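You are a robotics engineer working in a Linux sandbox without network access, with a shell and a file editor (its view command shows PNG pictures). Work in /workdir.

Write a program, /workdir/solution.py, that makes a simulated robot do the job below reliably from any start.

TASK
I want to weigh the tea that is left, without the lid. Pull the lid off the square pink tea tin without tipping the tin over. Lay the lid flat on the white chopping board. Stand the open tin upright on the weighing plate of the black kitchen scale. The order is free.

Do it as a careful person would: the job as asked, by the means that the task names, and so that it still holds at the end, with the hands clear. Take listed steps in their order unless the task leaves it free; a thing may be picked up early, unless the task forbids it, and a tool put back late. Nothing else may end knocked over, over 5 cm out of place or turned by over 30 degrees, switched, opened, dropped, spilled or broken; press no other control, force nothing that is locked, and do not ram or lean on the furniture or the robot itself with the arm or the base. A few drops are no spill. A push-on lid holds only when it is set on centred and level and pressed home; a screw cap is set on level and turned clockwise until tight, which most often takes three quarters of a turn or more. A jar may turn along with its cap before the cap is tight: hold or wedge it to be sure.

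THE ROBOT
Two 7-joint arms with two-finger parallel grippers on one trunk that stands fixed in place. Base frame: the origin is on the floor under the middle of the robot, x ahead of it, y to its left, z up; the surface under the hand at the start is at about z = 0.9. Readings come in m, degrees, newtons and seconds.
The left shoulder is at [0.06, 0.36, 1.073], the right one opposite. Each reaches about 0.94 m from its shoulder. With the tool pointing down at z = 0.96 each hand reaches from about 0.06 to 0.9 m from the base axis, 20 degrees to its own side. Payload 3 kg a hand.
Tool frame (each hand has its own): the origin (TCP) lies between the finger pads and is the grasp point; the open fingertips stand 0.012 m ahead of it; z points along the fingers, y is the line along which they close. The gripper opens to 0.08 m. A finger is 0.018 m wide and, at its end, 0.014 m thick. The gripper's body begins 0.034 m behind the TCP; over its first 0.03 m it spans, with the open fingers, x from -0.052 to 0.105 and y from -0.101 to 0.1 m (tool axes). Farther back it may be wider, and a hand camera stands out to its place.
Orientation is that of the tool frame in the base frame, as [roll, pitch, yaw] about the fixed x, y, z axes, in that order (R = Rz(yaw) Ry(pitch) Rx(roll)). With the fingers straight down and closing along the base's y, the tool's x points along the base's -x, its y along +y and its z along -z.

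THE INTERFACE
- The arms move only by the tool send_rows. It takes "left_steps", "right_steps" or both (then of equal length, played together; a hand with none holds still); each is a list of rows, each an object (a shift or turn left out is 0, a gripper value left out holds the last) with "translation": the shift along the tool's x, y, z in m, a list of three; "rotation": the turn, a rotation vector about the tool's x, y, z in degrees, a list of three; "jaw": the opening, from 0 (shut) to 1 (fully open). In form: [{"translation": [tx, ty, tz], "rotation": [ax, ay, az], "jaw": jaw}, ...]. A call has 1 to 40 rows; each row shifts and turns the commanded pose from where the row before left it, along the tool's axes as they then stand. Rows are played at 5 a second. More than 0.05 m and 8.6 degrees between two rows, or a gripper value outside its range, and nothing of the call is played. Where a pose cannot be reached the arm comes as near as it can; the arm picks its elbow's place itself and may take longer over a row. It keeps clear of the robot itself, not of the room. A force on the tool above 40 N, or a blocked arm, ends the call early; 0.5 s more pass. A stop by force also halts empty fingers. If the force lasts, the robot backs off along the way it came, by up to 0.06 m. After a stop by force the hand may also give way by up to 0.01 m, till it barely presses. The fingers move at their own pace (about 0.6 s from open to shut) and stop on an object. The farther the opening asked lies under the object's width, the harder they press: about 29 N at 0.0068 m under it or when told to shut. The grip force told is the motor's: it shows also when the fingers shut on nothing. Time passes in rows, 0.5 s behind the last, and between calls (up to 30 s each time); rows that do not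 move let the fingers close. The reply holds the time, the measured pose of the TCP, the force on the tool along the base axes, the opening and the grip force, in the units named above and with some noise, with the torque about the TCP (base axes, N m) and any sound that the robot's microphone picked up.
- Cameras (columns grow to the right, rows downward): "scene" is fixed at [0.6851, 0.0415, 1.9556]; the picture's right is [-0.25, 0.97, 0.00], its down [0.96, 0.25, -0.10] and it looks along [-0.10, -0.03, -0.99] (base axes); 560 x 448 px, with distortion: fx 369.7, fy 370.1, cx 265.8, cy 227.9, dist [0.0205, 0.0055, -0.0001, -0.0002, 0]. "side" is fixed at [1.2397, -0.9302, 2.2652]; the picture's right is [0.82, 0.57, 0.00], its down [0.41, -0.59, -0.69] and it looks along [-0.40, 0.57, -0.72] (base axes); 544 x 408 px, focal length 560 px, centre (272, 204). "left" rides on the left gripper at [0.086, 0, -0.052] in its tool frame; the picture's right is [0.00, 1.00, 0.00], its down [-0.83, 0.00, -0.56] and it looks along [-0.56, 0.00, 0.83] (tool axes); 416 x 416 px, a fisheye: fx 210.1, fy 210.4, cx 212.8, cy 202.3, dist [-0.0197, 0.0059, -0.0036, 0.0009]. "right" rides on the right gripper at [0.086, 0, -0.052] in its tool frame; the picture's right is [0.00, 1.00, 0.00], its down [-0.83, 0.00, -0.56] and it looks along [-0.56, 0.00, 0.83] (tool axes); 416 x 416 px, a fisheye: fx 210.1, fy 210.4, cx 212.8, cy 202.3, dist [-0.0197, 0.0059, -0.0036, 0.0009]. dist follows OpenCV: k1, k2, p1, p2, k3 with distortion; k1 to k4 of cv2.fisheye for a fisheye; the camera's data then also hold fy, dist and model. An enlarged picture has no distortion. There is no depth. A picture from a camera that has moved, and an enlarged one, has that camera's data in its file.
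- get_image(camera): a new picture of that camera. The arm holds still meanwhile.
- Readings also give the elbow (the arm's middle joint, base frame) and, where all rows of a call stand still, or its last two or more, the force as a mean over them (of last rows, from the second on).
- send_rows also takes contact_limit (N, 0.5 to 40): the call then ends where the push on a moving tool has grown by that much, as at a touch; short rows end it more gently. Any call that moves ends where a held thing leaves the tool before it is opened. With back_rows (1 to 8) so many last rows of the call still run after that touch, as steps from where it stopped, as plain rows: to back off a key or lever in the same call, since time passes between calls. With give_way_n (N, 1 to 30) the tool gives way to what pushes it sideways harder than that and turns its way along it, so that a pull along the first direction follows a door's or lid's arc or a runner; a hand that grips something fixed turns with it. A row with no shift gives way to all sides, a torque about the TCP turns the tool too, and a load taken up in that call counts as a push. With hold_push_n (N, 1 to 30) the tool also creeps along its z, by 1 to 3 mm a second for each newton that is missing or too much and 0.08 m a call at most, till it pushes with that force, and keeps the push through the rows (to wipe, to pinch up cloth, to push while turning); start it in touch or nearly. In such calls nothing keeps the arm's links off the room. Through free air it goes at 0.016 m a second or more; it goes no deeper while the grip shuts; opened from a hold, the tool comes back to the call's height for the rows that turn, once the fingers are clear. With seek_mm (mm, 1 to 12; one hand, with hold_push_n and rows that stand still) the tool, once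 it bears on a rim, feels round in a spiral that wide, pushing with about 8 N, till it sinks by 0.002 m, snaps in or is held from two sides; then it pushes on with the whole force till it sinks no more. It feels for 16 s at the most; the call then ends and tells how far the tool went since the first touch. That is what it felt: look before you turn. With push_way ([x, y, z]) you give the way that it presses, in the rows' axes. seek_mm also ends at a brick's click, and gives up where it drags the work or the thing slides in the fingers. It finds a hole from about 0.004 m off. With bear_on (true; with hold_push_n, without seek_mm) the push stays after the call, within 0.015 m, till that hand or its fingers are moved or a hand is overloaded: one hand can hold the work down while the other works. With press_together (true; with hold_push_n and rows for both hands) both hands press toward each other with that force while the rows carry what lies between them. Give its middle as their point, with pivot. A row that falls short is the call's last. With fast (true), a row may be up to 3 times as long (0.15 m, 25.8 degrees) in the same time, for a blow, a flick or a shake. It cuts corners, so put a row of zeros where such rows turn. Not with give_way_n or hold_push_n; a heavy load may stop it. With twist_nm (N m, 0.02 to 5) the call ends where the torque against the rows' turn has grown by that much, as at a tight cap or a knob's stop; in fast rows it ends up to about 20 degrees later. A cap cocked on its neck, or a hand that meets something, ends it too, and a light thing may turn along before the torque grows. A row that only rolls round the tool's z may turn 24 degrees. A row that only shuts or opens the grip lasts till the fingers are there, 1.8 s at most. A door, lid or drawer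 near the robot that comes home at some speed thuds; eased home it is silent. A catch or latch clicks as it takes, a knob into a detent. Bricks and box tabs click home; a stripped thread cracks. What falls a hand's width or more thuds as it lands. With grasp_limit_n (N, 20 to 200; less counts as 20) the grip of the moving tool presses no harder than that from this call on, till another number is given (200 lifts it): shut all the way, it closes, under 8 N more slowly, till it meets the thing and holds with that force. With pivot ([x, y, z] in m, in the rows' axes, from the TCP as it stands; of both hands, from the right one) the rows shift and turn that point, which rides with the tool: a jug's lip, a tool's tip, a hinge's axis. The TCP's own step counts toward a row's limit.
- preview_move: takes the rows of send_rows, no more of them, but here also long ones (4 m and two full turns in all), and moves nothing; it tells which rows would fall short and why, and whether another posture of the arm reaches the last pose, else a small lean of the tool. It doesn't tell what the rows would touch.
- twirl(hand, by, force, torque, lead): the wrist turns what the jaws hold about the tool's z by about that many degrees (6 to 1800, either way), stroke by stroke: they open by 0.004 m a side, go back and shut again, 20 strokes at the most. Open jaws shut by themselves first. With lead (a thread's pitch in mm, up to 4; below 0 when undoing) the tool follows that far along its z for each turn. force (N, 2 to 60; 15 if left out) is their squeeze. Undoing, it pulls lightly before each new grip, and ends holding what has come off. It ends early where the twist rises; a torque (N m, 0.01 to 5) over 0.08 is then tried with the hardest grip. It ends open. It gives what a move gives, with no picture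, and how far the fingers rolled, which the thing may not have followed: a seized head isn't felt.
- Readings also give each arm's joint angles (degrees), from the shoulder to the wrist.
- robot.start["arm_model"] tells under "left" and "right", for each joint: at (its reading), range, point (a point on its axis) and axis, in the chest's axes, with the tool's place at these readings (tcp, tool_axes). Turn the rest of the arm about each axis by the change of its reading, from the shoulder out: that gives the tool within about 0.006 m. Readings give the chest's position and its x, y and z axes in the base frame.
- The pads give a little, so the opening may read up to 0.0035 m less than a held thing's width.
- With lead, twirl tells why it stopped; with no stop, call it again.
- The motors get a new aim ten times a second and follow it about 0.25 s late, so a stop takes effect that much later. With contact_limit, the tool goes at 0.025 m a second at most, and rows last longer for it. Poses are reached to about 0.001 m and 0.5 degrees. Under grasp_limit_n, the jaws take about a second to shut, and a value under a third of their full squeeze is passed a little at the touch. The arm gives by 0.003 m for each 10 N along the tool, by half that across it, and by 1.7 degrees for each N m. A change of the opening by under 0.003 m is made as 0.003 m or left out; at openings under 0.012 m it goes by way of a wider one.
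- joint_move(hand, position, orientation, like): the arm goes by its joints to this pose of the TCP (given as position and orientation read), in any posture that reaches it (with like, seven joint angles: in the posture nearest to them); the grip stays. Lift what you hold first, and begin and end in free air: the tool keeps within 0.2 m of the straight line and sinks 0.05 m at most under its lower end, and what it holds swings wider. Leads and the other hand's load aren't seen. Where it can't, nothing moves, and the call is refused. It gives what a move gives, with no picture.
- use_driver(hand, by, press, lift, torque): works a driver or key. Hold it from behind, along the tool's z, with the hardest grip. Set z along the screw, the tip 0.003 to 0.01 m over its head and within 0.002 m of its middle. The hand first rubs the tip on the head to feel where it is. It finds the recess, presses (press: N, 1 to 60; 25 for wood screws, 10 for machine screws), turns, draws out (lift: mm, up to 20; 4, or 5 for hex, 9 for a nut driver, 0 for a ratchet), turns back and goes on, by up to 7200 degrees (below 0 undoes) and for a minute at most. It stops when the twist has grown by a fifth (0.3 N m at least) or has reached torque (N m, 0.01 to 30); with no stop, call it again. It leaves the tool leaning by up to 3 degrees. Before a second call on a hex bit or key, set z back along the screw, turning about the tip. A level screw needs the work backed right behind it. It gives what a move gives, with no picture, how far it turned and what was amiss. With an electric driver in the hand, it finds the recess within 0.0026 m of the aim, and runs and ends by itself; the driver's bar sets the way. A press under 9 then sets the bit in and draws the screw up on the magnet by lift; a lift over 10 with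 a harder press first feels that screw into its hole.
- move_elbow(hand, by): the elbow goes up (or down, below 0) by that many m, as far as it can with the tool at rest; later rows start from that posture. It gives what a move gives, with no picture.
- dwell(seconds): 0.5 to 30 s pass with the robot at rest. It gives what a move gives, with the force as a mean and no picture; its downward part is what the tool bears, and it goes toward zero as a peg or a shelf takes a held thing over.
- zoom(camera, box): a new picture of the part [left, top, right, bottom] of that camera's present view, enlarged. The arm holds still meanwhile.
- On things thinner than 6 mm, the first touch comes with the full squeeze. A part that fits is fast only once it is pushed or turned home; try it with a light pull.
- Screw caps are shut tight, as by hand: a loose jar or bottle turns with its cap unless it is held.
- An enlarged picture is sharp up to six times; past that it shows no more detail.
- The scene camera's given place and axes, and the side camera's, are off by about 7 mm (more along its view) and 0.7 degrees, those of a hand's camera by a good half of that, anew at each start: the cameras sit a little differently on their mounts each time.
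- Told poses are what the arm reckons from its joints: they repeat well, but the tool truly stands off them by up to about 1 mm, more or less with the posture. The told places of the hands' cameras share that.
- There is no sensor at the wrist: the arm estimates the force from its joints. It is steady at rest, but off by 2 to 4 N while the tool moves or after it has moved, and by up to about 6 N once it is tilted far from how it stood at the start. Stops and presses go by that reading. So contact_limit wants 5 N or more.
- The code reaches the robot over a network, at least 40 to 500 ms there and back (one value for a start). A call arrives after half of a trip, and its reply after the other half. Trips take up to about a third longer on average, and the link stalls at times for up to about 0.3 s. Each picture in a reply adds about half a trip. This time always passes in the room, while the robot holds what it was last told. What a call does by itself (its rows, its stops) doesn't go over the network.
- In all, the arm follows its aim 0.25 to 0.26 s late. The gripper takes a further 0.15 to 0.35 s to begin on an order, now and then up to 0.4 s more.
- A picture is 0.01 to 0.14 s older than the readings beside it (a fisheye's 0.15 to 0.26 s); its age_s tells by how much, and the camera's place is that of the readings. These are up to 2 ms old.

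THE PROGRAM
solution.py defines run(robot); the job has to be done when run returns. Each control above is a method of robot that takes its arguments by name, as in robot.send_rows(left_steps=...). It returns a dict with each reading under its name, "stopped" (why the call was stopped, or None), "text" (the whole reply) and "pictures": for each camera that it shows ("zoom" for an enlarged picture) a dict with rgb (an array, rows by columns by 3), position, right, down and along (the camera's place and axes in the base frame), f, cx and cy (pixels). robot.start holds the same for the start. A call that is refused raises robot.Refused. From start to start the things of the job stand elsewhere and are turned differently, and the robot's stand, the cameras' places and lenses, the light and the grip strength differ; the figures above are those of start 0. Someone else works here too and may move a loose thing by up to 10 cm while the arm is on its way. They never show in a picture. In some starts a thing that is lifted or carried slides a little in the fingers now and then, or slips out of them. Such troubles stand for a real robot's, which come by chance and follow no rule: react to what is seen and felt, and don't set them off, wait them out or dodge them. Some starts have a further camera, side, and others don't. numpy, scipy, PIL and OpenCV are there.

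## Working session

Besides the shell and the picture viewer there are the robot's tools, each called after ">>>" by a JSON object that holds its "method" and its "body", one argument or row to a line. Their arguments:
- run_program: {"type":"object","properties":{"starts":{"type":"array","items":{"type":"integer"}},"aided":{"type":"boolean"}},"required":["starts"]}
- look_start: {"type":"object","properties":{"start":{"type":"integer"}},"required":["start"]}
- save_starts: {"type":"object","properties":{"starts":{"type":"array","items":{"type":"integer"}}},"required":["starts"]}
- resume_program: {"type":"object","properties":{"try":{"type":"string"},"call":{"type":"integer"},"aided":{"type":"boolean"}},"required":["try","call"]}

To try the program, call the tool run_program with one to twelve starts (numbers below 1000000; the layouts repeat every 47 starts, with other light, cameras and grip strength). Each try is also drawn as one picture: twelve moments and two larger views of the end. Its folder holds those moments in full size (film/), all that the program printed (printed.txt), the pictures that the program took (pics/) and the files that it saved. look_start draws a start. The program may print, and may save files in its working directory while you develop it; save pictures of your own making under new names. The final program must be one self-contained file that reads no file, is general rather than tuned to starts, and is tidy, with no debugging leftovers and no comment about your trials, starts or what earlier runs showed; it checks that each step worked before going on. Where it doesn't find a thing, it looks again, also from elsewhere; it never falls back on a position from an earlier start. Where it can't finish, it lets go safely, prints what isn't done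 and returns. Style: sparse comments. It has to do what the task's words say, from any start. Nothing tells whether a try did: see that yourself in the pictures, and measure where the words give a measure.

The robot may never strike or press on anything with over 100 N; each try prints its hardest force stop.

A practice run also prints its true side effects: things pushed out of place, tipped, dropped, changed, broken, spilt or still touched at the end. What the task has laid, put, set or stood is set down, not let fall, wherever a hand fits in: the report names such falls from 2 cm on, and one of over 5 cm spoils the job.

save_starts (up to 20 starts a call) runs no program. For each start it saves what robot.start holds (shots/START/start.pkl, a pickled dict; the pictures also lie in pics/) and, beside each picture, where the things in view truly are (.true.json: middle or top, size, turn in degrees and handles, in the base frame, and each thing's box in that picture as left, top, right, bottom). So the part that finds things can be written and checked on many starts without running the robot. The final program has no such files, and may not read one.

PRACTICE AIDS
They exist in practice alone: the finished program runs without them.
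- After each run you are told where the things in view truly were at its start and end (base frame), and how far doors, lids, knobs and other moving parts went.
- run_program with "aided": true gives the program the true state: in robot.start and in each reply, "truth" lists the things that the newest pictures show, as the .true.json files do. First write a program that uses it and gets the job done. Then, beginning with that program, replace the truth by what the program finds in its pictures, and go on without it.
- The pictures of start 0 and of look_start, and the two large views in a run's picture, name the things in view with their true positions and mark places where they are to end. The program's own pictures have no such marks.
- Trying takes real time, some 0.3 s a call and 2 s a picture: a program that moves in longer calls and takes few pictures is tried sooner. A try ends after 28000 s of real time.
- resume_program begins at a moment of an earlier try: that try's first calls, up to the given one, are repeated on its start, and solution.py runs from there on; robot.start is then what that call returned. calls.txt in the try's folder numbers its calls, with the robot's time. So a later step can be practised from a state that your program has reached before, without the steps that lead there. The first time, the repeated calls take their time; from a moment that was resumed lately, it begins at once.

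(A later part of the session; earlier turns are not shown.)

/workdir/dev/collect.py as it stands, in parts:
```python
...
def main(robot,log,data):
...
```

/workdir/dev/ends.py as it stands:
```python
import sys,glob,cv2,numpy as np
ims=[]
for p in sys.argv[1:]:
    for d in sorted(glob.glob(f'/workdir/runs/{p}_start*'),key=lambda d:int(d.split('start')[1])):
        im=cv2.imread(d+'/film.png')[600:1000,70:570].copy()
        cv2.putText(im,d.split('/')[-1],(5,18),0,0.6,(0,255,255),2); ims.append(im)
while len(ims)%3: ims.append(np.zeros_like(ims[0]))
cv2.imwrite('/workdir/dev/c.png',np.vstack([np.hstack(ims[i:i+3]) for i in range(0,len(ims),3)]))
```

```bash
cd /workdir; sed -n 330,700p solution.py
```

```text
        fields = [edge_field(view, blur) for view in views]
        for size in sizes:
            score = np.mean([rate(shifts, *pair) for pair in zip(views, fields)], 0)
            score -= 0.004 * np.sum((shifts / spread) ** 2, 1)
            best = shifts[np.argsort(-score)[:size]]
            a, b, c = best[random.integers(size, size=(3, count // 4))]
            shifts = np.vstack([best, a + (b - c) * random.uniform(0, 0.7, (len(a), 1))])
    feet, axes = poses(best[:1])
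    return Tin(feet[0], axes[0], score.max())


def find_tin(views, guess):
    """Searches for the open tin near a guess, where it may lean, and failing that in a ring round it."""
    near, wide = np.array([0.02, 0.02, 0.008, 9, 9, 15]), np.array([0.025, 0.025, 0.008, 2, 2, 20])
    fits = [fit_tin(views, guess, near, 6000)]
    if fits[0].score > 0.68:
        return fits[0]
    for way in range(0, 360, 45):
        foot = at_height(guess.foot + 0.075 * spin(way)[:, 0], BOARD_TOP)
        fits.append(fit_tin(views, guess._replace(foot=foot), wide))
    return fit_tin(views, max(fits, key=lambda t: t.score), near, 6000)


# ---------------------------------------------------------------- the hands

SIDE_GATE = np.array([0.55, 0.45, 1.2]), sideways(-40, 30)  # where the left hand turns between level and down


class Link:
    """Passes on the robot's readings and pictures in the turned frame."""

    def __init__(self, robot):
        self.robot, self.readings, self.frame = robot, dict(robot.start), np.eye(3)

    def turned(self, picture):
        return {**picture, **{key: picture[key] @ self.frame for key in ('position', 'right', 'down', 'along')}}

    def picture(self, camera):
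        return self.turned(self.robot.get_image(camera=camera)['pictures'][camera])


class Hand:
    def __init__(self, link, name, side, lookouts):
        self.link, self.readings, self.name, self.side, self.lookouts = link, link.readings, name, side, lookouts
        self.lid_yaw = -90 * side
        self.mount = np.zeros(6)
        self.aim = 0.0
        self.target = self.position, self.axes

    @property
    def shoulder(self):
        return np.array([0.06, 0.36 * self.side, 0]) @ self.link.frame

    @property
    def position(self):
        return self.readings[self.name + '_position'] @ self.link.frame

    @property
    def axes(self):
        angles = self.readings[self.name + '_orientation']
        return self.link.frame.T @ Rotation.from_euler('xyz', angles, degrees=True).as_matrix()

    @property
    def width(self):
        return self.readings[self.name + '_grip_width']

    @property
    def holds(self):
        if 0.0705 < self.width < 0.0795:
            return self.readings[self.name + '_finger_force'] > 5
        return NARROW + 0.01 < self.width < SPREAD - 0.01

    def reaches(self, point):
        return REACH[0] < apart(point, self.shoulder) < REACH[1]

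    def eased(self, point, farthest=0.67):
        """The place nearest to a point that is neither cramped nor too far for the arm."""
        distance = apart(point, self.shoulder)
        return point + at_height(point - self.shoulder, 0) * (np.clip(distance, 0.35, farthest) / distance - 1)

    def send(self, rows, **limits):
        reply = self.link.robot.send_rows(**{self.name + '_steps': rows}, **limits)
        self.readings.update(reply)
        if reply['stopped']:
            self.target = self.position, self.axes
        return reply['stopped']

    def move(self, position, axes=None, speed=0.2, touch=None):
        """Goes in a straight line; False where a touch or a slip ended the move."""
        start, now = self.target
        shift = position - start
        twist = np.zeros(3) if axes is None else Rotation.from_matrix(now.T @ axes).as_rotvec(degrees=True)
        count = int(max(np.linalg.norm(shift) / speed, np.linalg.norm(twist) / (15 + 120 * speed)) / 0.2) + 1
        count = min(count, 38)
        rows = []
        for share in np.ones(count) / count if touch else np.r_[0.5, np.ones(count - 1), 0.5, 0] / count:
            rows.append({'translation': (share * shift @ now).tolist(), 'rotation': (share * twist).tolist()})
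            now = now @ turn(share * twist)
        stopped = self.send(rows, contact_limit=touch) if touch else self.send(rows)
        # The commanded pose isn't told: the readings scatter round it, and reckoning alone drifts off it.
        trust = 1 if stopped or np.linalg.norm(self.position - position) > 0.004 else 0.5
        off = Rotation.from_matrix(now.T @ self.axes).as_rotvec(degrees=True)
        self.target = position + trust * (self.position - position), now @ turn(trust * off)
        slipped = stopped and 'left the tool' in stopped
        if slipped and self.name + ' hand' not in stopped:
            return self.move(position, axes, speed, touch)
        if stopped and not (touch or slipped):
            raise Unfinished(f'the {self.name} arm was stopped on its way')
        return not stopped

    def shift(self, by, **how):
        return self.move(self.target[0] + by, **how)

    def travel(self, position, axes):
        """Goes up first and down last, so that the way across is clear."""
        top = max(self.position[2], position[2])
        if self.position[2] < min(top, 1.1) - 0.005:
            self.move(at_height(self.position, min(top, 1.1)))
        across = at_height(position, min(top, max(position[2], 1.1)))
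        middle = (self.position + across) / 2
        cramped = apart(middle, self.shoulder) < min(REACH[0], apart(middle, across))
        half_turn = self.axes[:, 0] @ axes[:, 0] < -0.8  # the short way round may end at the wrist's stop
        if cramped or half_turn:
            self.move(self.eased(middle), downward(self.lid_yaw))
        self.move(across, axes)
        if self.position[2] > position[2] + 0.005:
            self.move(position, axes)

    def set_down(self, drop):
        """Lowers what it holds till that touches, which is expected after the given drop."""
        expected = self.position[2] - drop
        if drop > 0.02:
            self.move(at_height(self.position, expected + 0.016), speed=0.15)
        for _ in range(3):
            if not self.holds:
                return
            self.move(at_height(self.position, expected - 0.02), speed=0.01, touch=5)
            if self.position[2] < expected + 0.005:
                return

    def feel_side(self):
        """Presses down a little more: 1 or -1 where only the -y or the +y finger bears, else 0."""
        before = np.array(self.readings[self.name + '_moment'])
        self.shift(-0.0025 * UP)
        twist = (self.readings[self.name + '_moment'] - before) @ self.link.frame @ self.axes[:, 0]
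        return np.sign(twist) if abs(twist) > 0.07 else 0

    def jaws(self, width):
        self.send([{'jaw': width / OPEN}])

    def let_go(self):
        self.jaws(NARROW if self.holds and self.width < SPREAD else OPEN)

    def look(self):
        return View(self.link.picture(self.name), self.mount)

    def go_to_lookout(self, index, shift=0.0):
        position, axes = self.lookouts[index]
        self.travel(self.eased(np.add(position, shift)), axes)

    def look_around(self):
        for index in range(len(self.lookouts)):
            self.go_to_lookout(index)
            yield self.look()

    def calibrate(self):
        pictures = [self.link.turned(self.link.robot.start['pictures'][self.name])]
        for shift in (0.0, (0.04, -0.05, -0.02)):
            for index in reversed(range(len(self.lookouts))):
                self.go_to_lookout(index, shift)
                pictures.append(self.link.picture(self.name))
            self.mount, agreed = find_mount(pictures)
            if agreed > 100:
                return
        raise Unfinished(f'the {self.name} camera could not be calibrated')

    def park(self):
        if abs(self.axes[2, 2]) < 0.7:
            self.move(*SIDE_GATE)
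        rest = self.shoulder + [0.39, 0.15 * self.side, 1.25]
        if np.linalg.norm(self.position - rest) > 0.01:
            self.travel(rest, downward(0))

    def withdraw(self):
        """Sets down whatever it still holds, lets go and gets out of the way."""
        if self.holds:
            self.move(at_height(self.position, COUNTER + 0.02), speed=0.02, touch=6)
        self.let_go()
        if self.position[2] < 1.1:
            self.shift(-0.075 * self.axes[:, 2], speed=0.05)
        self.park()


# ---------------------------------------------------------------- the job

def resting_top(lid):
    """The exact height of the lid's top where it is seen to lie flat on the tin, counter or board; else None."""
    return next((top for top in RESTING_TOPS if abs(top - lid.centre[2]) < 0.003), None)


def first_seen(find, views, last, name):
    """Looks until a thing shows; one that stays hidden counts as still where it last showed."""
    for view in views:
        thing = find(view)
        if thing.score > 0.75:
            return thing
        if last and thing.score > 0.55 and apart(thing.centre, last.centre) < 0.015:
            return last
    if not last:
        raise Unfinished(f'the {name} was not found')
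    return last


class Job:
    def __init__(self, robot):
        self.link = Link(robot)
        self.left = Hand(self.link, 'left', 1, [
            ((0.58, 0.2, 1.3), downward(0, 12)), ((0.7, 0.25, 1.17), downward(-20, -15)),
            ((0.55, 0.3, 1.2), downward(-70, 0, -25))])
        self.right = Hand(self.link, 'right', -1, [
            ((0.54, -0.2, 1.25), downward(95, -10)), ((0.52, -0.3, 1.2), downward(45, -15)),
            ((0.58, -0.33, 1.17), downward(-10, -10))])
        self.board = self.scale = self.lid = self.tin = self.hold = None

    @property
    def plate(self):
        return self.scale.centre + PLATE_OFFSET * spin(self.scale.yaw)[:, 0]

    def make_room_for(self, hand):
        other = self.right if hand is self.left else self.left
        if not other.holds:
            other.park()

    def views(self, hand):
        self.make_room_for(hand)
        yield from hand.look_around()
        yield View(self.link.picture('scene'))

    def turn_frame(self, yaw):
        self.link.frame = spin(yaw)
        for hand in (self.left, self.right):
            hand.target = hand.position, hand.axes

    def face_counter(self):
        """Looks ahead and to both sides for the scale, whose front tells how the counter runs."""
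        for guess in (0, 40, -40):
            self.turn_frame(guess)
            for scale in map(find_scale, self.views(self.left)):
                if scale.score > 0.75:
                    self.turn_frame(guess + scale.yaw)
                    self.scale = Found(scale.centre @ spin(scale.yaw), 0, scale.score)
                    return
        raise Unfinished('the scale was not found')

    def survey(self):
        for_board, for_scale = itertools.tee(self.views(self.left))
        self.board = first_seen(find_board, for_board, self.board, 'chopping board')
        self.scale = first_seen(find_scale, for_scale, self.scale, 'scale')

    def clear_spots(self, leftmost):
        """Places beside the board, on the strip of counter in front of the scale."""
        strip = grid((self.plate[0] - 0.37, -0.45), (self.plate[0] - 0.3, leftmost), 0.01, 0).reshape(-1, 3)
        spots = [spot for spot in strip if clearance(spot, self.board, BOARD) > 0.09]
        if not spots:
            raise Unfinished('there is no room beside the board')
        return spots

    def heading_at(self, foot):
        """Which way the left hand points with the tin there; near its shoulder it has to point more across."""
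        shoulder = self.left.shoulder
        across = np.interp(apart(foot, shoulder), (0.35, 0.5, 0.6), (70, 32, 25))
        planned = np.interp(apart(foot, self.plate), (0, ENTRY, 0.45), (-44, -54, -92))
        return min(planned, heading_of(foot - shoulder) - across)

    # -- the lid

    def spot_lid(self, hand, centre, yaw, heights):
        """Looks for the lid from straight above a place, where it shows no glare."""
        axes = downward(yaw)
        hand.travel(at_height(centre - CAMERA * axes[:, 0], max(centre[2] + 0.115, 1.06)), axes)
        view = hand.look()
        return view, find_lid(view, heights, centre[:2] - 0.12, centre[:2] + 0.12)

    def view_lid(self, hand, lid):
        """Measures the lid closely; None if it isn't there."""
        yaw = hand.lid_yaw
        for _ in range(3):
            yaw = squared_to(lid.yaw, yaw)
            if apart(lid.centre - CAMERA * downward(yaw)[:, 0], hand.shoulder) > REACH[1]:
                yaw += hand.lid_yaw
            view, lid = self.spot_lid(hand, lid.centre, yaw, [lid.centre[2]])
            if lid.score < 0.55:
                return None
            lid = measure_lid(view, lid)
            lid = lid._replace(yaw=squared_to(lid.yaw, yaw))
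            if not COUNTER < lid.centre[2] < CLOSED_TOP + 0.04:
                return None
            if lid.score > 0.6 and apart(lid.centre, view.place) < 0.028 and abs(lid.yaw - yaw) < 15:
                return lid
        return None

    def seek_lid(self, hands, heights):
        """Looks for the lid where it was last, and then from elsewhere; gives the first hand that reaches it."""
        def guesses():
            if self.lid:
                yield self.lid
            for view in itertools.chain(*map(self.views, hands)):
                guess = find_lid(view, heights, (0.33, -0.65), (self.scale.centre[0] - 0.05, 0.5))
                if guess.score > 0.55:
                    yield guess

        for guess in guesses():
            hand = next((hand for hand in hands if hand.reaches(guess.centre)), None)
            if hand:
                self.make_room_for(hand)
                self.lid = self.view_lid(hand, guess)
                if self.lid:
                    return hand
        raise Unfinished('the lid was not found within reach')

    def take_lid(self, hand, heights, offset=0.0):
        """Lowers the open jaws round the lid's top plate; where a fingertip lands on it, aims anew."""
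        for attempt in range(10):
            if attempt:
                self.seek_lid([hand], heights)
            lid = self.lid
            flat = resting_top(lid)
            if not flat and lid.centre[2] < CLOSED_TOP - 0.05 and self.reach_into_lid(hand, lid):
                return
            axes = downward(lid.yaw)
            spot = at_height(lid.centre, flat or lid.centre[2]) + axes @ [offset, hand.aim, 0]
            hand.travel(spot + 0.027 * UP, axes)
            hand.move(spot + 0.022 * UP, axes)
            if hand.move(spot - 0.003 * UP, axes, speed=0.01, touch=6):
                continue
            landed = (hand.position - lid.centre) @ axes[:, 1]
            too_high = spot[2] + LID_GRIP + (0.0012 if flat else 0.006)
            side = hand.feel_side() if hand.position[2] > too_high else 0
            if not side or hand.position[2] < too_high:
                hand.jaws(0.068)
            if side or not hand.holds:
                hand.aim = np.clip(landed - 0.0014 * (side or (-1) ** attempt), -0.005, 0.005)
            if hand.holds:
                return
            hand.jaws(OPEN)
        raise Unfinished('the lid could not be gripped')

    def reach_into_lid(self, hand, lid):
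        """Spreads the fingers inside a lid that lies open side up; False where they meet its top instead."""
        hand.jaws(NARROW)
        hand.travel(lid.centre + 0.03 * UP, downward(lid.yaw))
        hand.move(lid.centre - 0.02 * UP, speed=0.015, touch=6)
        if hand.position[2] < lid.centre[2]:
            hand.jaws(SPREAD)
            if hand.holds:
                return True
        hand.move(lid.centre + 0.03 * UP)
        hand.jaws(OPEN)
        return False

    def release_lid(self, hand, top):
        """Sets down what the hand still holds by the lid, with the lid's top at that height, and lets go."""
        if hand.holds:
            hand.set_down(hand.position[2] - LID_GRIP - top)
        hand.let_go()
        self.lid = Found(at_height(hand.position, top), heading_of(hand.axes[:, 0]), 1)
        hand.shift(0.02 * UP, speed=0.05)

    def bring_tin(self):
        """Moves the closed tin to a clear spot that both hands reach, square to the left one."""
        def cost(spot):
```

```bash
cd /workdir; sed -n 700,1036p solution.py
```

```text
        def cost(spot):
            left, right = apart(spot, self.left.shoulder), apart(spot, self.right.shoulder)
            return apart(spot, self.lid.centre) + 10 * max(right - 0.73, left - 0.75, 0.52 - left, 0)

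        for _ in range(6):
            hand = self.seek_lid([self.right, self.left], [CLOSED_TOP])
            spot = min(self.clear_spots(-0.2), key=cost)
            yaw = squared_to(self.heading_at(spot), hand.lid_yaw)
            if hand is self.right and apart(self.lid.centre, spot) < 0.02 and abs(self.lid.yaw - yaw) < 6:
                return
            self.take_lid(hand, [CLOSED_TOP])
            if hand.shift(0.016 * UP, speed=0.03):
                hand.move(at_height(hand.eased(spot, REACH[1]), hand.position[2]), downward(yaw), speed=0.08)
            self.release_lid(hand, CLOSED_TOP)
        raise Unfinished('the tin could not be brought within reach of both hands')

    def steady_tin(self, tin):
        """Grips the tin from the side while the right hand holds it by the lid; False if either hold fails."""
        self.survey()
        before = tin.foot - 0.2 * tin.axes[:, 0] + 0.2 * UP, sideways(heading_of(tin.axes[:, 0]), 25)
        self.left.move(*before)
        self.face_tin(tin, 0.08)
        if self.right.holds and self.grip_tin(tin):
            return True
        self.left.move(*before)
        self.left.go_to_lookout(0)
        return False

    def pull_lid(self):
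        left, right = self.left, self.right
        offset = 0.012  # keeps the two hands apart
        for _ in range(6):
            if not left.holds:
                self.bring_tin()
            placed = self.lid.centre
            self.take_lid(right, [CLOSED_TOP], offset)
            away = at_height(right.axes[:, 0], 0)
            tin = Tin(at_height(right.position - offset * away, COUNTER), spin(heading_of(away)), 1)
            if not left.holds and (apart(tin.foot, placed) > 0.02 or not self.steady_tin(tin)):
                right.jaws(OPEN)
                continue
            over_tin = self.lid
            if self.lift_lid_aside(away):
                right.set_down(right.position[2] - LID_GRIP - COUNTER - LID_HEIGHT)
                self.lid = over_tin._replace(centre=at_height(right.position, COUNTER + LID_HEIGHT))
                return
            self.release_lid(right, CLOSED_TOP)
            _, self.lid = self.spot_lid(right, over_tin.centre, over_tin.yaw, CLOSED_TOP + np.array([0.005, 0.028]))
            if self.lid.score < 0.6:
                self.lid = None
                right.go_to_lookout(1)
                return
            if (self.lid.centre - over_tin.centre) @ away > 0.006:
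                self.nudge_lid(over_tin, away)
            self.seek_lid([right], [CLOSED_TOP])
        raise Unfinished('the lid did not come off')

    def lift_lid_aside(self, away):
        """Pulls the lid up and takes it clear of the tin; False if it slipped or is still caught."""
        hand = self.right
        start = hand.position
        if not hand.shift(0.028 * UP, speed=0.015):
            return False
        if 'pop' not in hand.readings['text'] and not hand.shift(0.01 * away, speed=0.025, touch=8):
            return False
        return hand.move(at_height(start + 0.12 * away, hand.position[2]), speed=0.24) and hand.holds

    def nudge_lid(self, seat, away):
        """Pushes a lid that hangs askew on the rim back over the tin."""
        hand, tip = self.right, at_height(seat.centre, CLOSED_TOP - 0.012)
        hand.jaws(0)
        hand.travel(tip + 0.1 * away, downward(seat.yaw, -20))
        hand.move(tip + 0.052 * away, speed=0.015, touch=6)
        hand.shift(0.02 * away, speed=0.05)
        hand.move(tip + 0.08 * away + 0.1 * UP, downward(seat.yaw))
        hand.jaws(OPEN)

    def lay_lid(self):
        """Where the hand with the lid doesn't reach the board, it lays the lid down for the other one."""
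        def board_spots(hand):
            offsets = itertools.product((0, -0.03, 0.03, -0.06, 0.06), (0, -0.02, 0.02), [0])
            return list(filter(hand.reaches, (self.board.centre + spin(self.board.yaw) @ o for o in offsets)))

        def stretch(spot):
            return max(apart(spot, self.left.shoulder), apart(spot, self.right.shoulder))

        low, hand = [COUNTER + LID_HEIGHT + 0.006], self.right
        for _ in range(7):
            if not hand.holds:
                hand.jaws(OPEN)
                hand = self.seek_lid(sorted((self.right, self.left), key=lambda h: not board_spots(h)), low)
                self.take_lid(hand, low)
            spots = board_spots(hand)
            spot, top = (spots[0], BOARD_TOP) if spots else (min(self.clear_spots(0.1), key=stretch), COUNTER)
            yaw = squared_to(self.board.yaw, hand.lid_yaw)
            if hand.move(at_height(hand.position, BOARD_TOP + LID_HEIGHT + LID_GRIP + 0.01), speed=0.05):
                hand.move(at_height(spot, hand.position[2]), downward(yaw), speed=0.08)
            self.release_lid(hand, top + LID_HEIGHT)
            if self.lid_lies_on_board(hand):
                return
        raise Unfinished('the lid could not be laid on the board')

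    def lid_lies_on_board(self, hand):
        hand.travel(hand.eased(at_height(hand.position, 1.2), 0.7), downward(hand.lid_yaw))
        view = hand.look()
        board = find_board(view)
        if board.score > 0.75:
            self.board = board
        near = self.lid.centre[:2]
        lid = find_lid(view, [BOARD_TOP + LID_HEIGHT], near - 0.15, near + 0.15)
        if lid.score < 0.6:
            return False
        self.lid = lid
        return clearance(lid.centre, self.board, BOARD_MIDDLE) < 0

    # -- the open tin

    def grip_pose(self, tin):
        """The fingers lie along the tin's sides and point level, also where the tin leans."""
        near = heading_of(self.left.axes[:, 2])
        faces = [sign * tin.axes[:, i] for i in (0, 1) for sign in (1, -1)]
        across = max(faces, key=lambda face: -face @ spin(near)[:, 1])
        ahead = np.cross(UP, across) / np.hypot(*across[:2])
        position = tin.foot + TIN_GRIP[0] * ahead + TIN_GRIP[2] * tin.axes[:, 2]
        position[2] = max(position[2], COUNTER + TIN_GRIP[2])
        return position, np.column_stack([np.cross(across, ahead), across, ahead])

    def face_tin(self, tin, back, rise=0):
        """Brings the left hand before the tin; the higher it is, the more it looks down."""
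        position, axes = self.grip_pose(tin)
        self.left.move(position - back * axes[:, 2] + rise * UP, axes @ turn([0, -220 * rise, 0]), speed=0.1)

    def grip_tin(self, tin):
        hand = self.left
        position, axes = self.grip_pose(tin)
        hand.move(position, axes, speed=0.025, touch=7)
        if np.linalg.norm(hand.position - position) < 0.012:
            hand.jaws(0)
            if hand.holds and hand.width < 0.077:
                self.hold = Tin((tin.foot - hand.position) @ hand.axes, hand.axes.T @ tin.axes, 1)
                return True
        self.let_go_of_tin()
        return False

    def let_go_of_tin(self):
        self.left.jaws(OPEN)
        self.left.shift(-0.075 * self.left.axes[:, 2], speed=0.05)

    def held_tin(self):
        """Where the tin is if it still sits in the fingers as it last did."""
        hand = self.left
        return Tin(hand.position + hand.axes @ self.hold.foot, hand.axes @ self.hold.axes, 1)

    def check_hold(self):
        """Measures how the tin sits in the fingers now; None if they have lost it."""
        hand, guess = self.left, self.held_tin()
        if not hand.holds:
            return None
        view = hand.look()
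        fallen = guess._replace(foot=at_height(guess.foot + 0.006 * hand.axes[:, 2], COUNTER + 0.008))
        tin = max(fit_tin([view], guess, np.array([0.004, 0.002, 0.004, 2, 3, 3]), 1200),
                  fit_tin([view], fallen, np.array([0.01, 0.003, 0.008, 4, 6, 5])), key=lambda t: t.score)
        if tin.score < 0.5:
            return guess
        self.hold = Tin((tin.foot - hand.position) @ hand.axes, hand.axes.T @ tin.axes, 1)
        return tin

    def see_tin(self, guess):
        """Finds the tin, let go of, in two views from different heights."""
        hand = self.left
        guess, views = guess._replace(axes=spin(heading_of(hand.axes[:, 2]))), [hand.look()]
        for back, rise in ((0.125, 0.08), (0.155, 0.15)):
            self.face_tin(guess, back, rise)
            views.append(hand.look())
            if np.linalg.norm(views[-1].place - views[-2].place) < 0.04:
                continue
            self.tin = find_tin(views[-2:], guess)
            if self.tin.score > 0.55 and lean(self.tin) < 30:
                return
        raise Unfinished('the open tin was not found standing')

    def tin_is_unmoved(self):
        return fit_tin([self.left.look()], self.tin, np.array([0.002, 0.002, 0.002, 1, 1, 2]), 1200).score > 0.5

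    def retake_tin(self):
        """Closes in by short stretches, for as long as the tin is seen in its place."""
        for _ in range(4):
            for back, rise in ((0.125, 0.08), (0.1, 0.04), (0.08, 0), (0.045, 0)):
                self.face_tin(self.tin, back, rise)
                if not self.tin_is_unmoved():
                    break
            else:
                if self.grip_tin(self.tin):
                    return
            self.see_tin(self.tin)
        raise Unfinished('the open tin could not be gripped')

    def ground(self, point):
        """The height of the level surface round a point; None near an edge or on the scale."""
        from_board = clearance(point, self.board, BOARD)
        if clearance(point, self.scale, SCALE) < 0.055 or -0.035 < from_board < 0.055:
            return None
        return BOARD_TOP if from_board < 0 else COUNTER

    def check_scale(self):
        """Makes sure that the scale is where it was, with the right hand's camera if the fixed one can't."""
        seen = find_scale(View(self.link.picture('scene')))
        if seen.score > 0.68 and apart(seen.centre, self.scale.centre) < 0.03:
            return
        hand = self.right
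        if hand.holds:
            self.release_lid(hand, COUNTER + LID_HEIGHT)
        hand.travel(hand.eased(at_height(hand.position, 1.25)), hand.axes)
        for x in (0.66, 0.72):
            hand.move(hand.eased(np.array([x, -0.14, 1.28])), downward(55, -5))
            seen = find_scale(hand.look())
            if seen.score > 0.7:
                self.scale = seen
                break
        hand.park()

    def next_stop(self, tin, slid):
        """Where the tin's foot goes next, and whether that is on the way in over the scale's front."""
        entry = self.plate - ENTRY * spin(self.scale.yaw)[:, 0]
        past, beside, _ = (tin.foot - entry) @ spin(self.scale.yaw)
        if slid and clearance(tin.foot, self.scale, SCALE) > 0.055:
            return self.board.centre, False
        if past > -0.015 and abs(beside) < 0.015 + 0.3 * max(past, 0):
            return self.plate, True
        return entry, False

    def carry_tin(self):
        """Carries the tin low, checking the grip after each short stretch; False if it needs a new grip.

        It enters over the middle of the scale's front, clear of the button.
        """
        hand, checked = self.left, False
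        for _ in range(60):
            tin = self.check_hold()
            if not tin:
                return False
            slid = np.linalg.norm(hand.position - self.grip_pose(tin)[0]) > 0.008 or lean(tin) > 6
            if slid and self.ground(tin.foot):
                hand.set_down(lowest(tin) - self.ground(tin.foot))
                return False
            goal, entering = self.next_stop(tin, slid)
            if entering and not checked:
                self.check_scale()
                checked = True
                continue
            rest = apart(tin.foot, goal)
            if entering and rest < 0.008:
                hand.set_down(lowest(tin) - SCALE_TOP)
                return True
            rise = (SCALE_TOP if clearance(tin.foot, self.scale, SCALE) < 0.1 else BOARD_TOP) + 0.009 - lowest(tin)
            if rise > 0.004:
                hand.shift(rise * UP, speed=0.04)
                continue
            stretch = min(rest, 0.03 if entering else 0.04)
            foot = tin.foot + at_height(goal - tin.foot, 0) * stretch / max(rest, 1e-6) + rise * UP
            now = heading_of(hand.axes[:, 2])
            axes = sideways(np.clip(self.heading_at(foot), now - 8, now + 8))
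            hand.move(foot - axes @ self.hold.foot, axes, speed=0.05)
        raise Unfinished('the tin did not get to the scale')

    def tin_stands_on_plate(self):
        """Looks at the tin and the scale from above, and in doubt from the side as well."""
        def well_placed():
            return lean(self.tin) < 6 and apart(self.tin.foot, self.plate) < 0.025

        hand = self.left
        hand.park()
        hand.go_to_lookout(0)
        unmoved = self.tin_is_unmoved()
        self.survey()
        if unmoved and well_placed():
            return True
        hand.park()
        hand.move(*SIDE_GATE)
        self.see_tin(self.tin)
        return well_placed()

    def stand_tin(self):
        for _ in range(10):
            arrived = self.carry_tin()
            guess = self.held_tin()
            self.let_go_of_tin()
            self.see_tin(guess)
            if arrived and self.tin_stands_on_plate():
                return
            self.retake_tin()
        raise Unfinished('the tin did not come to stand there')

    # -- the whole

    def open_tin(self):
        self.face_counter()
        self.left.calibrate()
        self.survey()
        if apart(self.plate, self.left.shoulder) > 0.92:
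            raise Unfinished('the scale is out of reach')
        self.right.calibrate()
        self.pull_lid()

    def check_result(self):
        self.right.park()
        if self.tin_stands_on_plate():
            return
        self.retake_tin()
        self.stand_tin()
        self.left.park()
        self.left.go_to_lookout(0)
        if not self.lid_lies_on_board(self.left):
            raise Unfinished('the lid is no longer well on the board')


def run(robot):
    job = Job(robot)

    def attempt(step, what):
        try:
            step()
        except (Unfinished, robot.Refused) as trouble:
            print(f'Not done: {what}; {trouble}.')
            return False
        return True

    done = attempt(job.open_tin, 'pulling the lid off, and so laying it on the board and weighing the tin')
    if done:
        done = attempt(job.stand_tin, 'standing the tin on the weighing plate')
        done &= attempt(job.left.withdraw, 'taking the left hand away')
        done &= attempt(job.lay_lid, 'laying the lid on the board')
    done = done and attempt(job.check_result, 'keeping the tin on the plate and the lid on the board')
    for hand in (job.right, job.left):
        done &= attempt(hand.withdraw, f'taking the {hand.name} hand away')
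    if done:
        print('Done: the open tin stands on the scale and the lid lies on the board.')
```

```bash
cd /workdir; python3 - <<'E'
p='dev/main.py'
s=open(p).read()
old="                yaw += hand.lid_yaw\n"
new="                yaw += hand.lid_yaw  # a quarter turn, so that the camera stands out beyond the hand\n"
assert s.count(old)==1
open(p,'w').write(s.replace(old,new))
E
cp dev/main.py solution.py; python3 -m py_compile solution.py && md5sum solution.py; awk 'length>120' solution.py | wc -l; rm -rf __pycache__
```

```text
0b3194c3536b6ebc96045b7a419744b6  solution.py
0
```

>>> {"method": "run_program", "body": {
  "starts": [41,42,43,44,45,46]
}}

```text
start 41: the program ran to its end; ended at 247 s after 145 calls; force stops 0; side effects: none; picture: runs/029_start41/film.png
truly, at the start (base frame, m): tea tin middle [0.644, -0.404, 0.956], turned 71.0 degrees; lid middle [0.644, -0.404, 1.007], turned 71.0 degrees; chopping board top [0.529, 0.131, 0.912], turned 90.0 degrees; kitchen scale pan top [0.858, 0.201, 0.918], turned -86.0 degrees; chopping board middle [0.529, 0.131, 0.906], turned 90.0 degrees; kitchen scale tare button middle [0.758, 0.139, 0.919], slid to -0.0 (shut 0.0, open 0.002); kitchen scale middle [0.84, 0.2, 0.909], turned -86.0 degrees; teaspoon middle [0.768, -0.115, 0.907], turned -10.0 degrees; spoon middle [0.732, -0.465, 0.909], turned 85.0 degrees; ladle middle [0.83, 0.365, 0.93], turned -2.0 degrees
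truly, at the end (base frame, m): tea tin middle [0.854, 0.198, 0.974], turned 140.0 degrees; lid middle [0.529, 0.132, 0.921], turned 90.0 degrees; chopping board top [0.529, 0.131, 0.912], turned 90.0 degrees; kitchen scale pan top [0.858, 0.201, 0.918], turned -86.0 degrees; spoon middle [0.732, -0.465, 0.909], turned 85.0 degrees
truly, parts that move: kitchen scale tare button slides from 0 (shut) to 2 (open) mm: -0 at the start, -0 to -0 on the way, -0 at the end
Done: the open tin stands on the scale and the lid lies on the board.

start 42: the program ran to its end; ended at 228 s after 146 calls; force stops 0; side effects: none; picture: runs/029_start42/film.png
truly, at the start (base frame, m): tea tin middle [0.497, -0.282, 0.956], turned 77.0 degrees; lid middle [0.497, -0.282, 1.007], turned 77.0 degrees; chopping board top [0.571, 0.159, 0.912], turned -74.0 degrees; kitchen scale pan top [0.858, 0.201, 0.918], turned -86.0 degrees; chopping board middle [0.571, 0.159, 0.906], turned -74.0 degrees; kitchen scale tare button middle [0.758, 0.139, 0.919], slid to -0.0 (shut 0.0, open 0.002); spoon middle [0.732, -0.465, 0.909], turned 85.0 degrees; deep china bowl middle [0.768, -0.212, 0.926], turned -90.0 degrees; teaspoon middle [0.768, -0.115, 0.907], turned -10.0 degrees; kitchen scale middle [0.84, 0.2, 0.909], turned -86.0 degrees; glass sugar bowl middle [0.82, -0.338, 0.926], turned -90.0 degrees
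truly, at the end (base frame, m): tea tin middle [0.856, 0.199, 0.974], turned 138.0 degrees; lid middle [0.569, 0.172, 0.921], turned 107.0 degrees; chopping board top [0.571, 0.159, 0.912], turned -74.0 degrees; kitchen scale pan top [0.858, 0.201, 0.918], turned -86.0 degrees; spoon middle [0.732, -0.465, 0.909], turned 85.0 degrees
truly, parts that move: kitchen scale tare button slides from 0 (shut) to 2 (open) mm: -0 at the start, -0 to -0 on the way, -0 at the end; top counter drawer slides from 0 (shut) to 475 (open) mm: 0 at the start, 0 to 0 on the way, 0 at the end
Done: the open tin stands on the scale and the lid lies on the board.

start 43: the program ran to its end; ended at 202 s after 128 calls; force stops 0; side effects: none; picture: runs/029_start43/film.png
truly, at the start (base frame, m): tea tin middle [0.567, -0.402, 0.956], turned 29.0 degrees; lid middle [0.567, -0.402, 1.007], turned 29.0 degrees; chopping board top [0.544, 0.049, 0.912], turned -110.0 degrees; kitchen scale pan top [0.858, 0.151, 0.918], turned -86.0 degrees; kitchen scale tare button middle [0.758, 0.089, 0.919], slid to -0.0 (shut 0.0, open 0.002); chopping board middle [0.544, 0.049, 0.906], turned -110.0 degrees; kitchen scale middle [0.84, 0.15, 0.909], turned -86.0 degrees; spoon middle [0.732, -0.515, 0.909], turned 85.0 degrees; teaspoon middle [0.768, -0.165, 0.907], turned -10.0 degrees; deep china bowl middle [0.768, -0.262, 0.926], turned -90.0 degrees; glass sugar bowl middle [0.82, -0.388, 0.926], turned -90.0 degrees; ladle middle [0.83, 0.315, 0.93], turned -2.0 degrees; cream china bowl middle [0.895, -0.156, 0.919], turned -90.0 degrees
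truly, at the end (base frame, m): tea tin middle [0.855, 0.15, 0.974], turned 50.0 degrees; lid middle [0.552, 0.06, 0.921], turned -21.0 degrees; chopping board top [0.544, 0.049, 0.912], turned -110.0 degrees; kitchen scale pan top [0.858, 0.151, 0.918], turned -86.0 degrees; spoon middle [0.732, -0.515, 0.909], turned 85.0 degrees
truly, parts that move: kitchen scale tare button slides from 0 (shut) to 2 (open) mm: -0 at the start, -0 to -0 on the way, -0 at the end; top counter drawer slides from 0 (shut) to 475 (open) mm: 0 at the start, 0 to 0 on the way, 0 at the end; second counter drawer slides from 0 (shut) to 475 (open) mm: 0 at the start, 0 to 0 on the way, 0 at the end
Done: the open tin stands on the scale and the lid lies on the board.

start 44: the program ran to its end; ended at 294 s after 158 calls; force stops 0; side effects: none; picture: runs/029_start44/film.png
truly, at the start (base frame, m): tea tin middle [0.527, -0.479, 0.956], turned 23.0 degrees; lid middle [0.527, -0.479, 1.007], turned 23.0 degrees; chopping board top [0.493, 0.017, 0.912], turned -86.0 degrees; kitchen scale pan top [0.808, 0.151, 0.918], turned -86.0 degrees; kitchen scale tare button middle [0.708, 0.089, 0.919], slid to -0.0 (shut 0.0, open 0.002); chopping board middle [0.493, 0.017, 0.906], turned -86.0 degrees; kitchen scale middle [0.79, 0.15, 0.909], turned -86.0 degrees; teaspoon middle [0.718, -0.165, 0.907], turned -10.0 degrees; deep china bowl middle [0.718, -0.262, 0.926], turned -90.0 degrees; cream china bowl middle [0.845, -0.157, 0.919], turned -90.0 degrees; spoon middle [0.682, -0.515, 0.909], turned 85.0 degrees
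truly, at the end (base frame, m): tea tin middle [0.808, 0.15, 0.974], turned 49.0 degrees; lid middle [0.493, 0.018, 0.921], turned 4.0 degrees; chopping board top [0.493, 0.017, 0.912], turned -86.0 degrees; kitchen scale pan top [0.808, 0.151, 0.918], turned -86.0 degrees; spoon middle [0.682, -0.515, 0.909], turned 85.0 degrees
truly, parts that move: kitchen scale tare button slides from 0 (shut) to 2 (open) mm: -0 at the start, -0 to -0 on the way, -0 at the end
Done: the open tin stands on the scale and the lid lies on the board.

start 45: the program ran to its end; ended at 308 s after 196 calls; force stops 0; side effects: none; picture: runs/029_start45/film.png
truly, at the start (base frame, m): tea tin middle [0.604, -0.348, 0.956], turned -135.0 degrees; lid middle [0.604, -0.348, 1.007], turned -135.0 degrees; chopping board top [0.534, 0.145, 0.912], turned 81.0 degrees; kitchen scale pan top [0.858, 0.201, 0.918], turned -86.0 degrees; chopping board middle [0.534, 0.145, 0.906], turned 81.0 degrees; kitchen scale tare button middle [0.758, 0.139, 0.919], slid to -0.0 (shut 0.0, open 0.002); kitchen scale middle [0.84, 0.2, 0.909], turned -86.0 degrees; teaspoon middle [0.768, -0.115, 0.907], turned -10.0 degrees; spoon middle [0.732, -0.465, 0.909], turned 85.0 degrees; deep china bowl middle [0.768, -0.212, 0.926], turned -90.0 degrees; cream china bowl middle [0.895, -0.106, 0.919], turned -90.0 degrees
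truly, at the end (base frame, m): tea tin middle [0.853, 0.201, 0.974], turned -127.0 degrees; lid middle [0.538, 0.159, 0.921], turned 171.0 degrees; chopping board top [0.534, 0.145, 0.912], turned 81.0 degrees; kitchen scale pan top [0.858, 0.201, 0.918], turned -86.0 degrees; spoon middle [0.732, -0.465, 0.909], turned 85.0 degrees
truly, parts that move: kitchen scale tare button slides from 0 (shut) to 2 (open) mm: -0 at the start, -0 to -0 on the way, -0 at the end
Done: the open tin stands on the scale and the lid lies on the board.

start 46: the program ran to its end; ended at 344 s after 220 calls; force stops 0; side effects: none; picture: runs/029_start46/film.png
truly, at the start (base frame, m): tea tin middle [0.539, -0.176, 0.956], turned -155.0 degrees; lid middle [0.539, -0.176, 1.007], turned -155.0 degrees; chopping board top [0.514, 0.089, 0.912], turned -87.0 degrees; kitchen scale pan top [0.808, 0.151, 0.918], turned -86.0 degrees; deep china bowl middle [0.718, -0.262, 0.926], turned -90.0 degrees; chopping board middle [0.514, 0.089, 0.906], turned -87.0 degrees; teaspoon middle [0.718, -0.165, 0.907], turned -10.0 degrees; glass sugar bowl middle [0.77, -0.389, 0.926], turned -90.0 degrees; smoked glass bowl middle [0.839, -0.259, 0.926], turned -90.0 degrees; kitchen scale tare button middle [0.708, 0.089, 0.919], slid to -0.0 (shut 0.0, open 0.002); spoon middle [0.682, -0.515, 0.909], turned 85.0 degrees; saffron box lid middle [0.847, -0.349, 0.93], turned -92.0 degrees; saffron box middle [0.846, -0.348, 0.925], turned -92.0 degrees; cream china bowl middle [0.845, -0.157, 0.919], turned -90.0 degrees; grape middle [0.885, -0.334, 0.933], turned -90.0 degrees; grape middle [0.896, -0.301, 0.929], turned -90.0 degrees
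truly, at the end (base frame, m): tea tin middle [0.809, 0.141, 0.974], turned -132.0 degrees; lid middle [0.514, 0.101, 0.921], turned -177.0 degrees; chopping board top [0.514, 0.089, 0.912], turned -87.0 degrees; kitchen scale pan top [0.808, 0.151, 0.918], turned -86.0 degrees; spoon middle [0.682, -0.515, 0.909], turned 85.0 degrees
truly, parts that move: kitchen scale tare button slides from 0 (shut) to 2 (open) mm: -0 at the start, -0 to -0 on the way, -0 at the end; top counter drawer slides from 0 (shut) to 475 (open) mm: 0 at the start, 0 to 0 on the way, 0 at the end; baking cupboard door turns from 0 (shut) to 108 (open) degrees: 0 at the start, 0 to 0 on the way, 0 at the end
Done: the open tin stands on the scale and the lid lies on the board.
```

```bash
cd /workdir; python3 dev/ends.py 029; ls runs/029_start46 runs/029_start46/film; for d in runs/029_*; do echo $d; cat $d/printed.txt | tail -3; done
```

```text
runs/029_start46:
calls.txt
film
film.png
pics
printed.txt
solution.py

runs/029_start46/film:
00_0s.png
01_24s.png
02_51s.png
03_70s.png
04_89s.png
05_113s.png
06_137s.png
07_170s.png
08_209s.png
09_241s.png
10_299s.png
11_344s.png
runs/029_start41
Done: the open tin stands on the scale and the lid lies on the board.
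runs/029_start42
Done: the open tin stands on the scale and the lid lies on the board.
runs/029_start43
Done: the open tin stands on the scale and the lid lies on the board.
runs/029_start44
Done: the open tin stands on the scale and the lid lies on the board.
runs/029_start45
Done: the open tin stands on the scale and the lid lies on the board.
runs/029_start46
Done: the open tin stands on the scale and the lid lies on the board.
```

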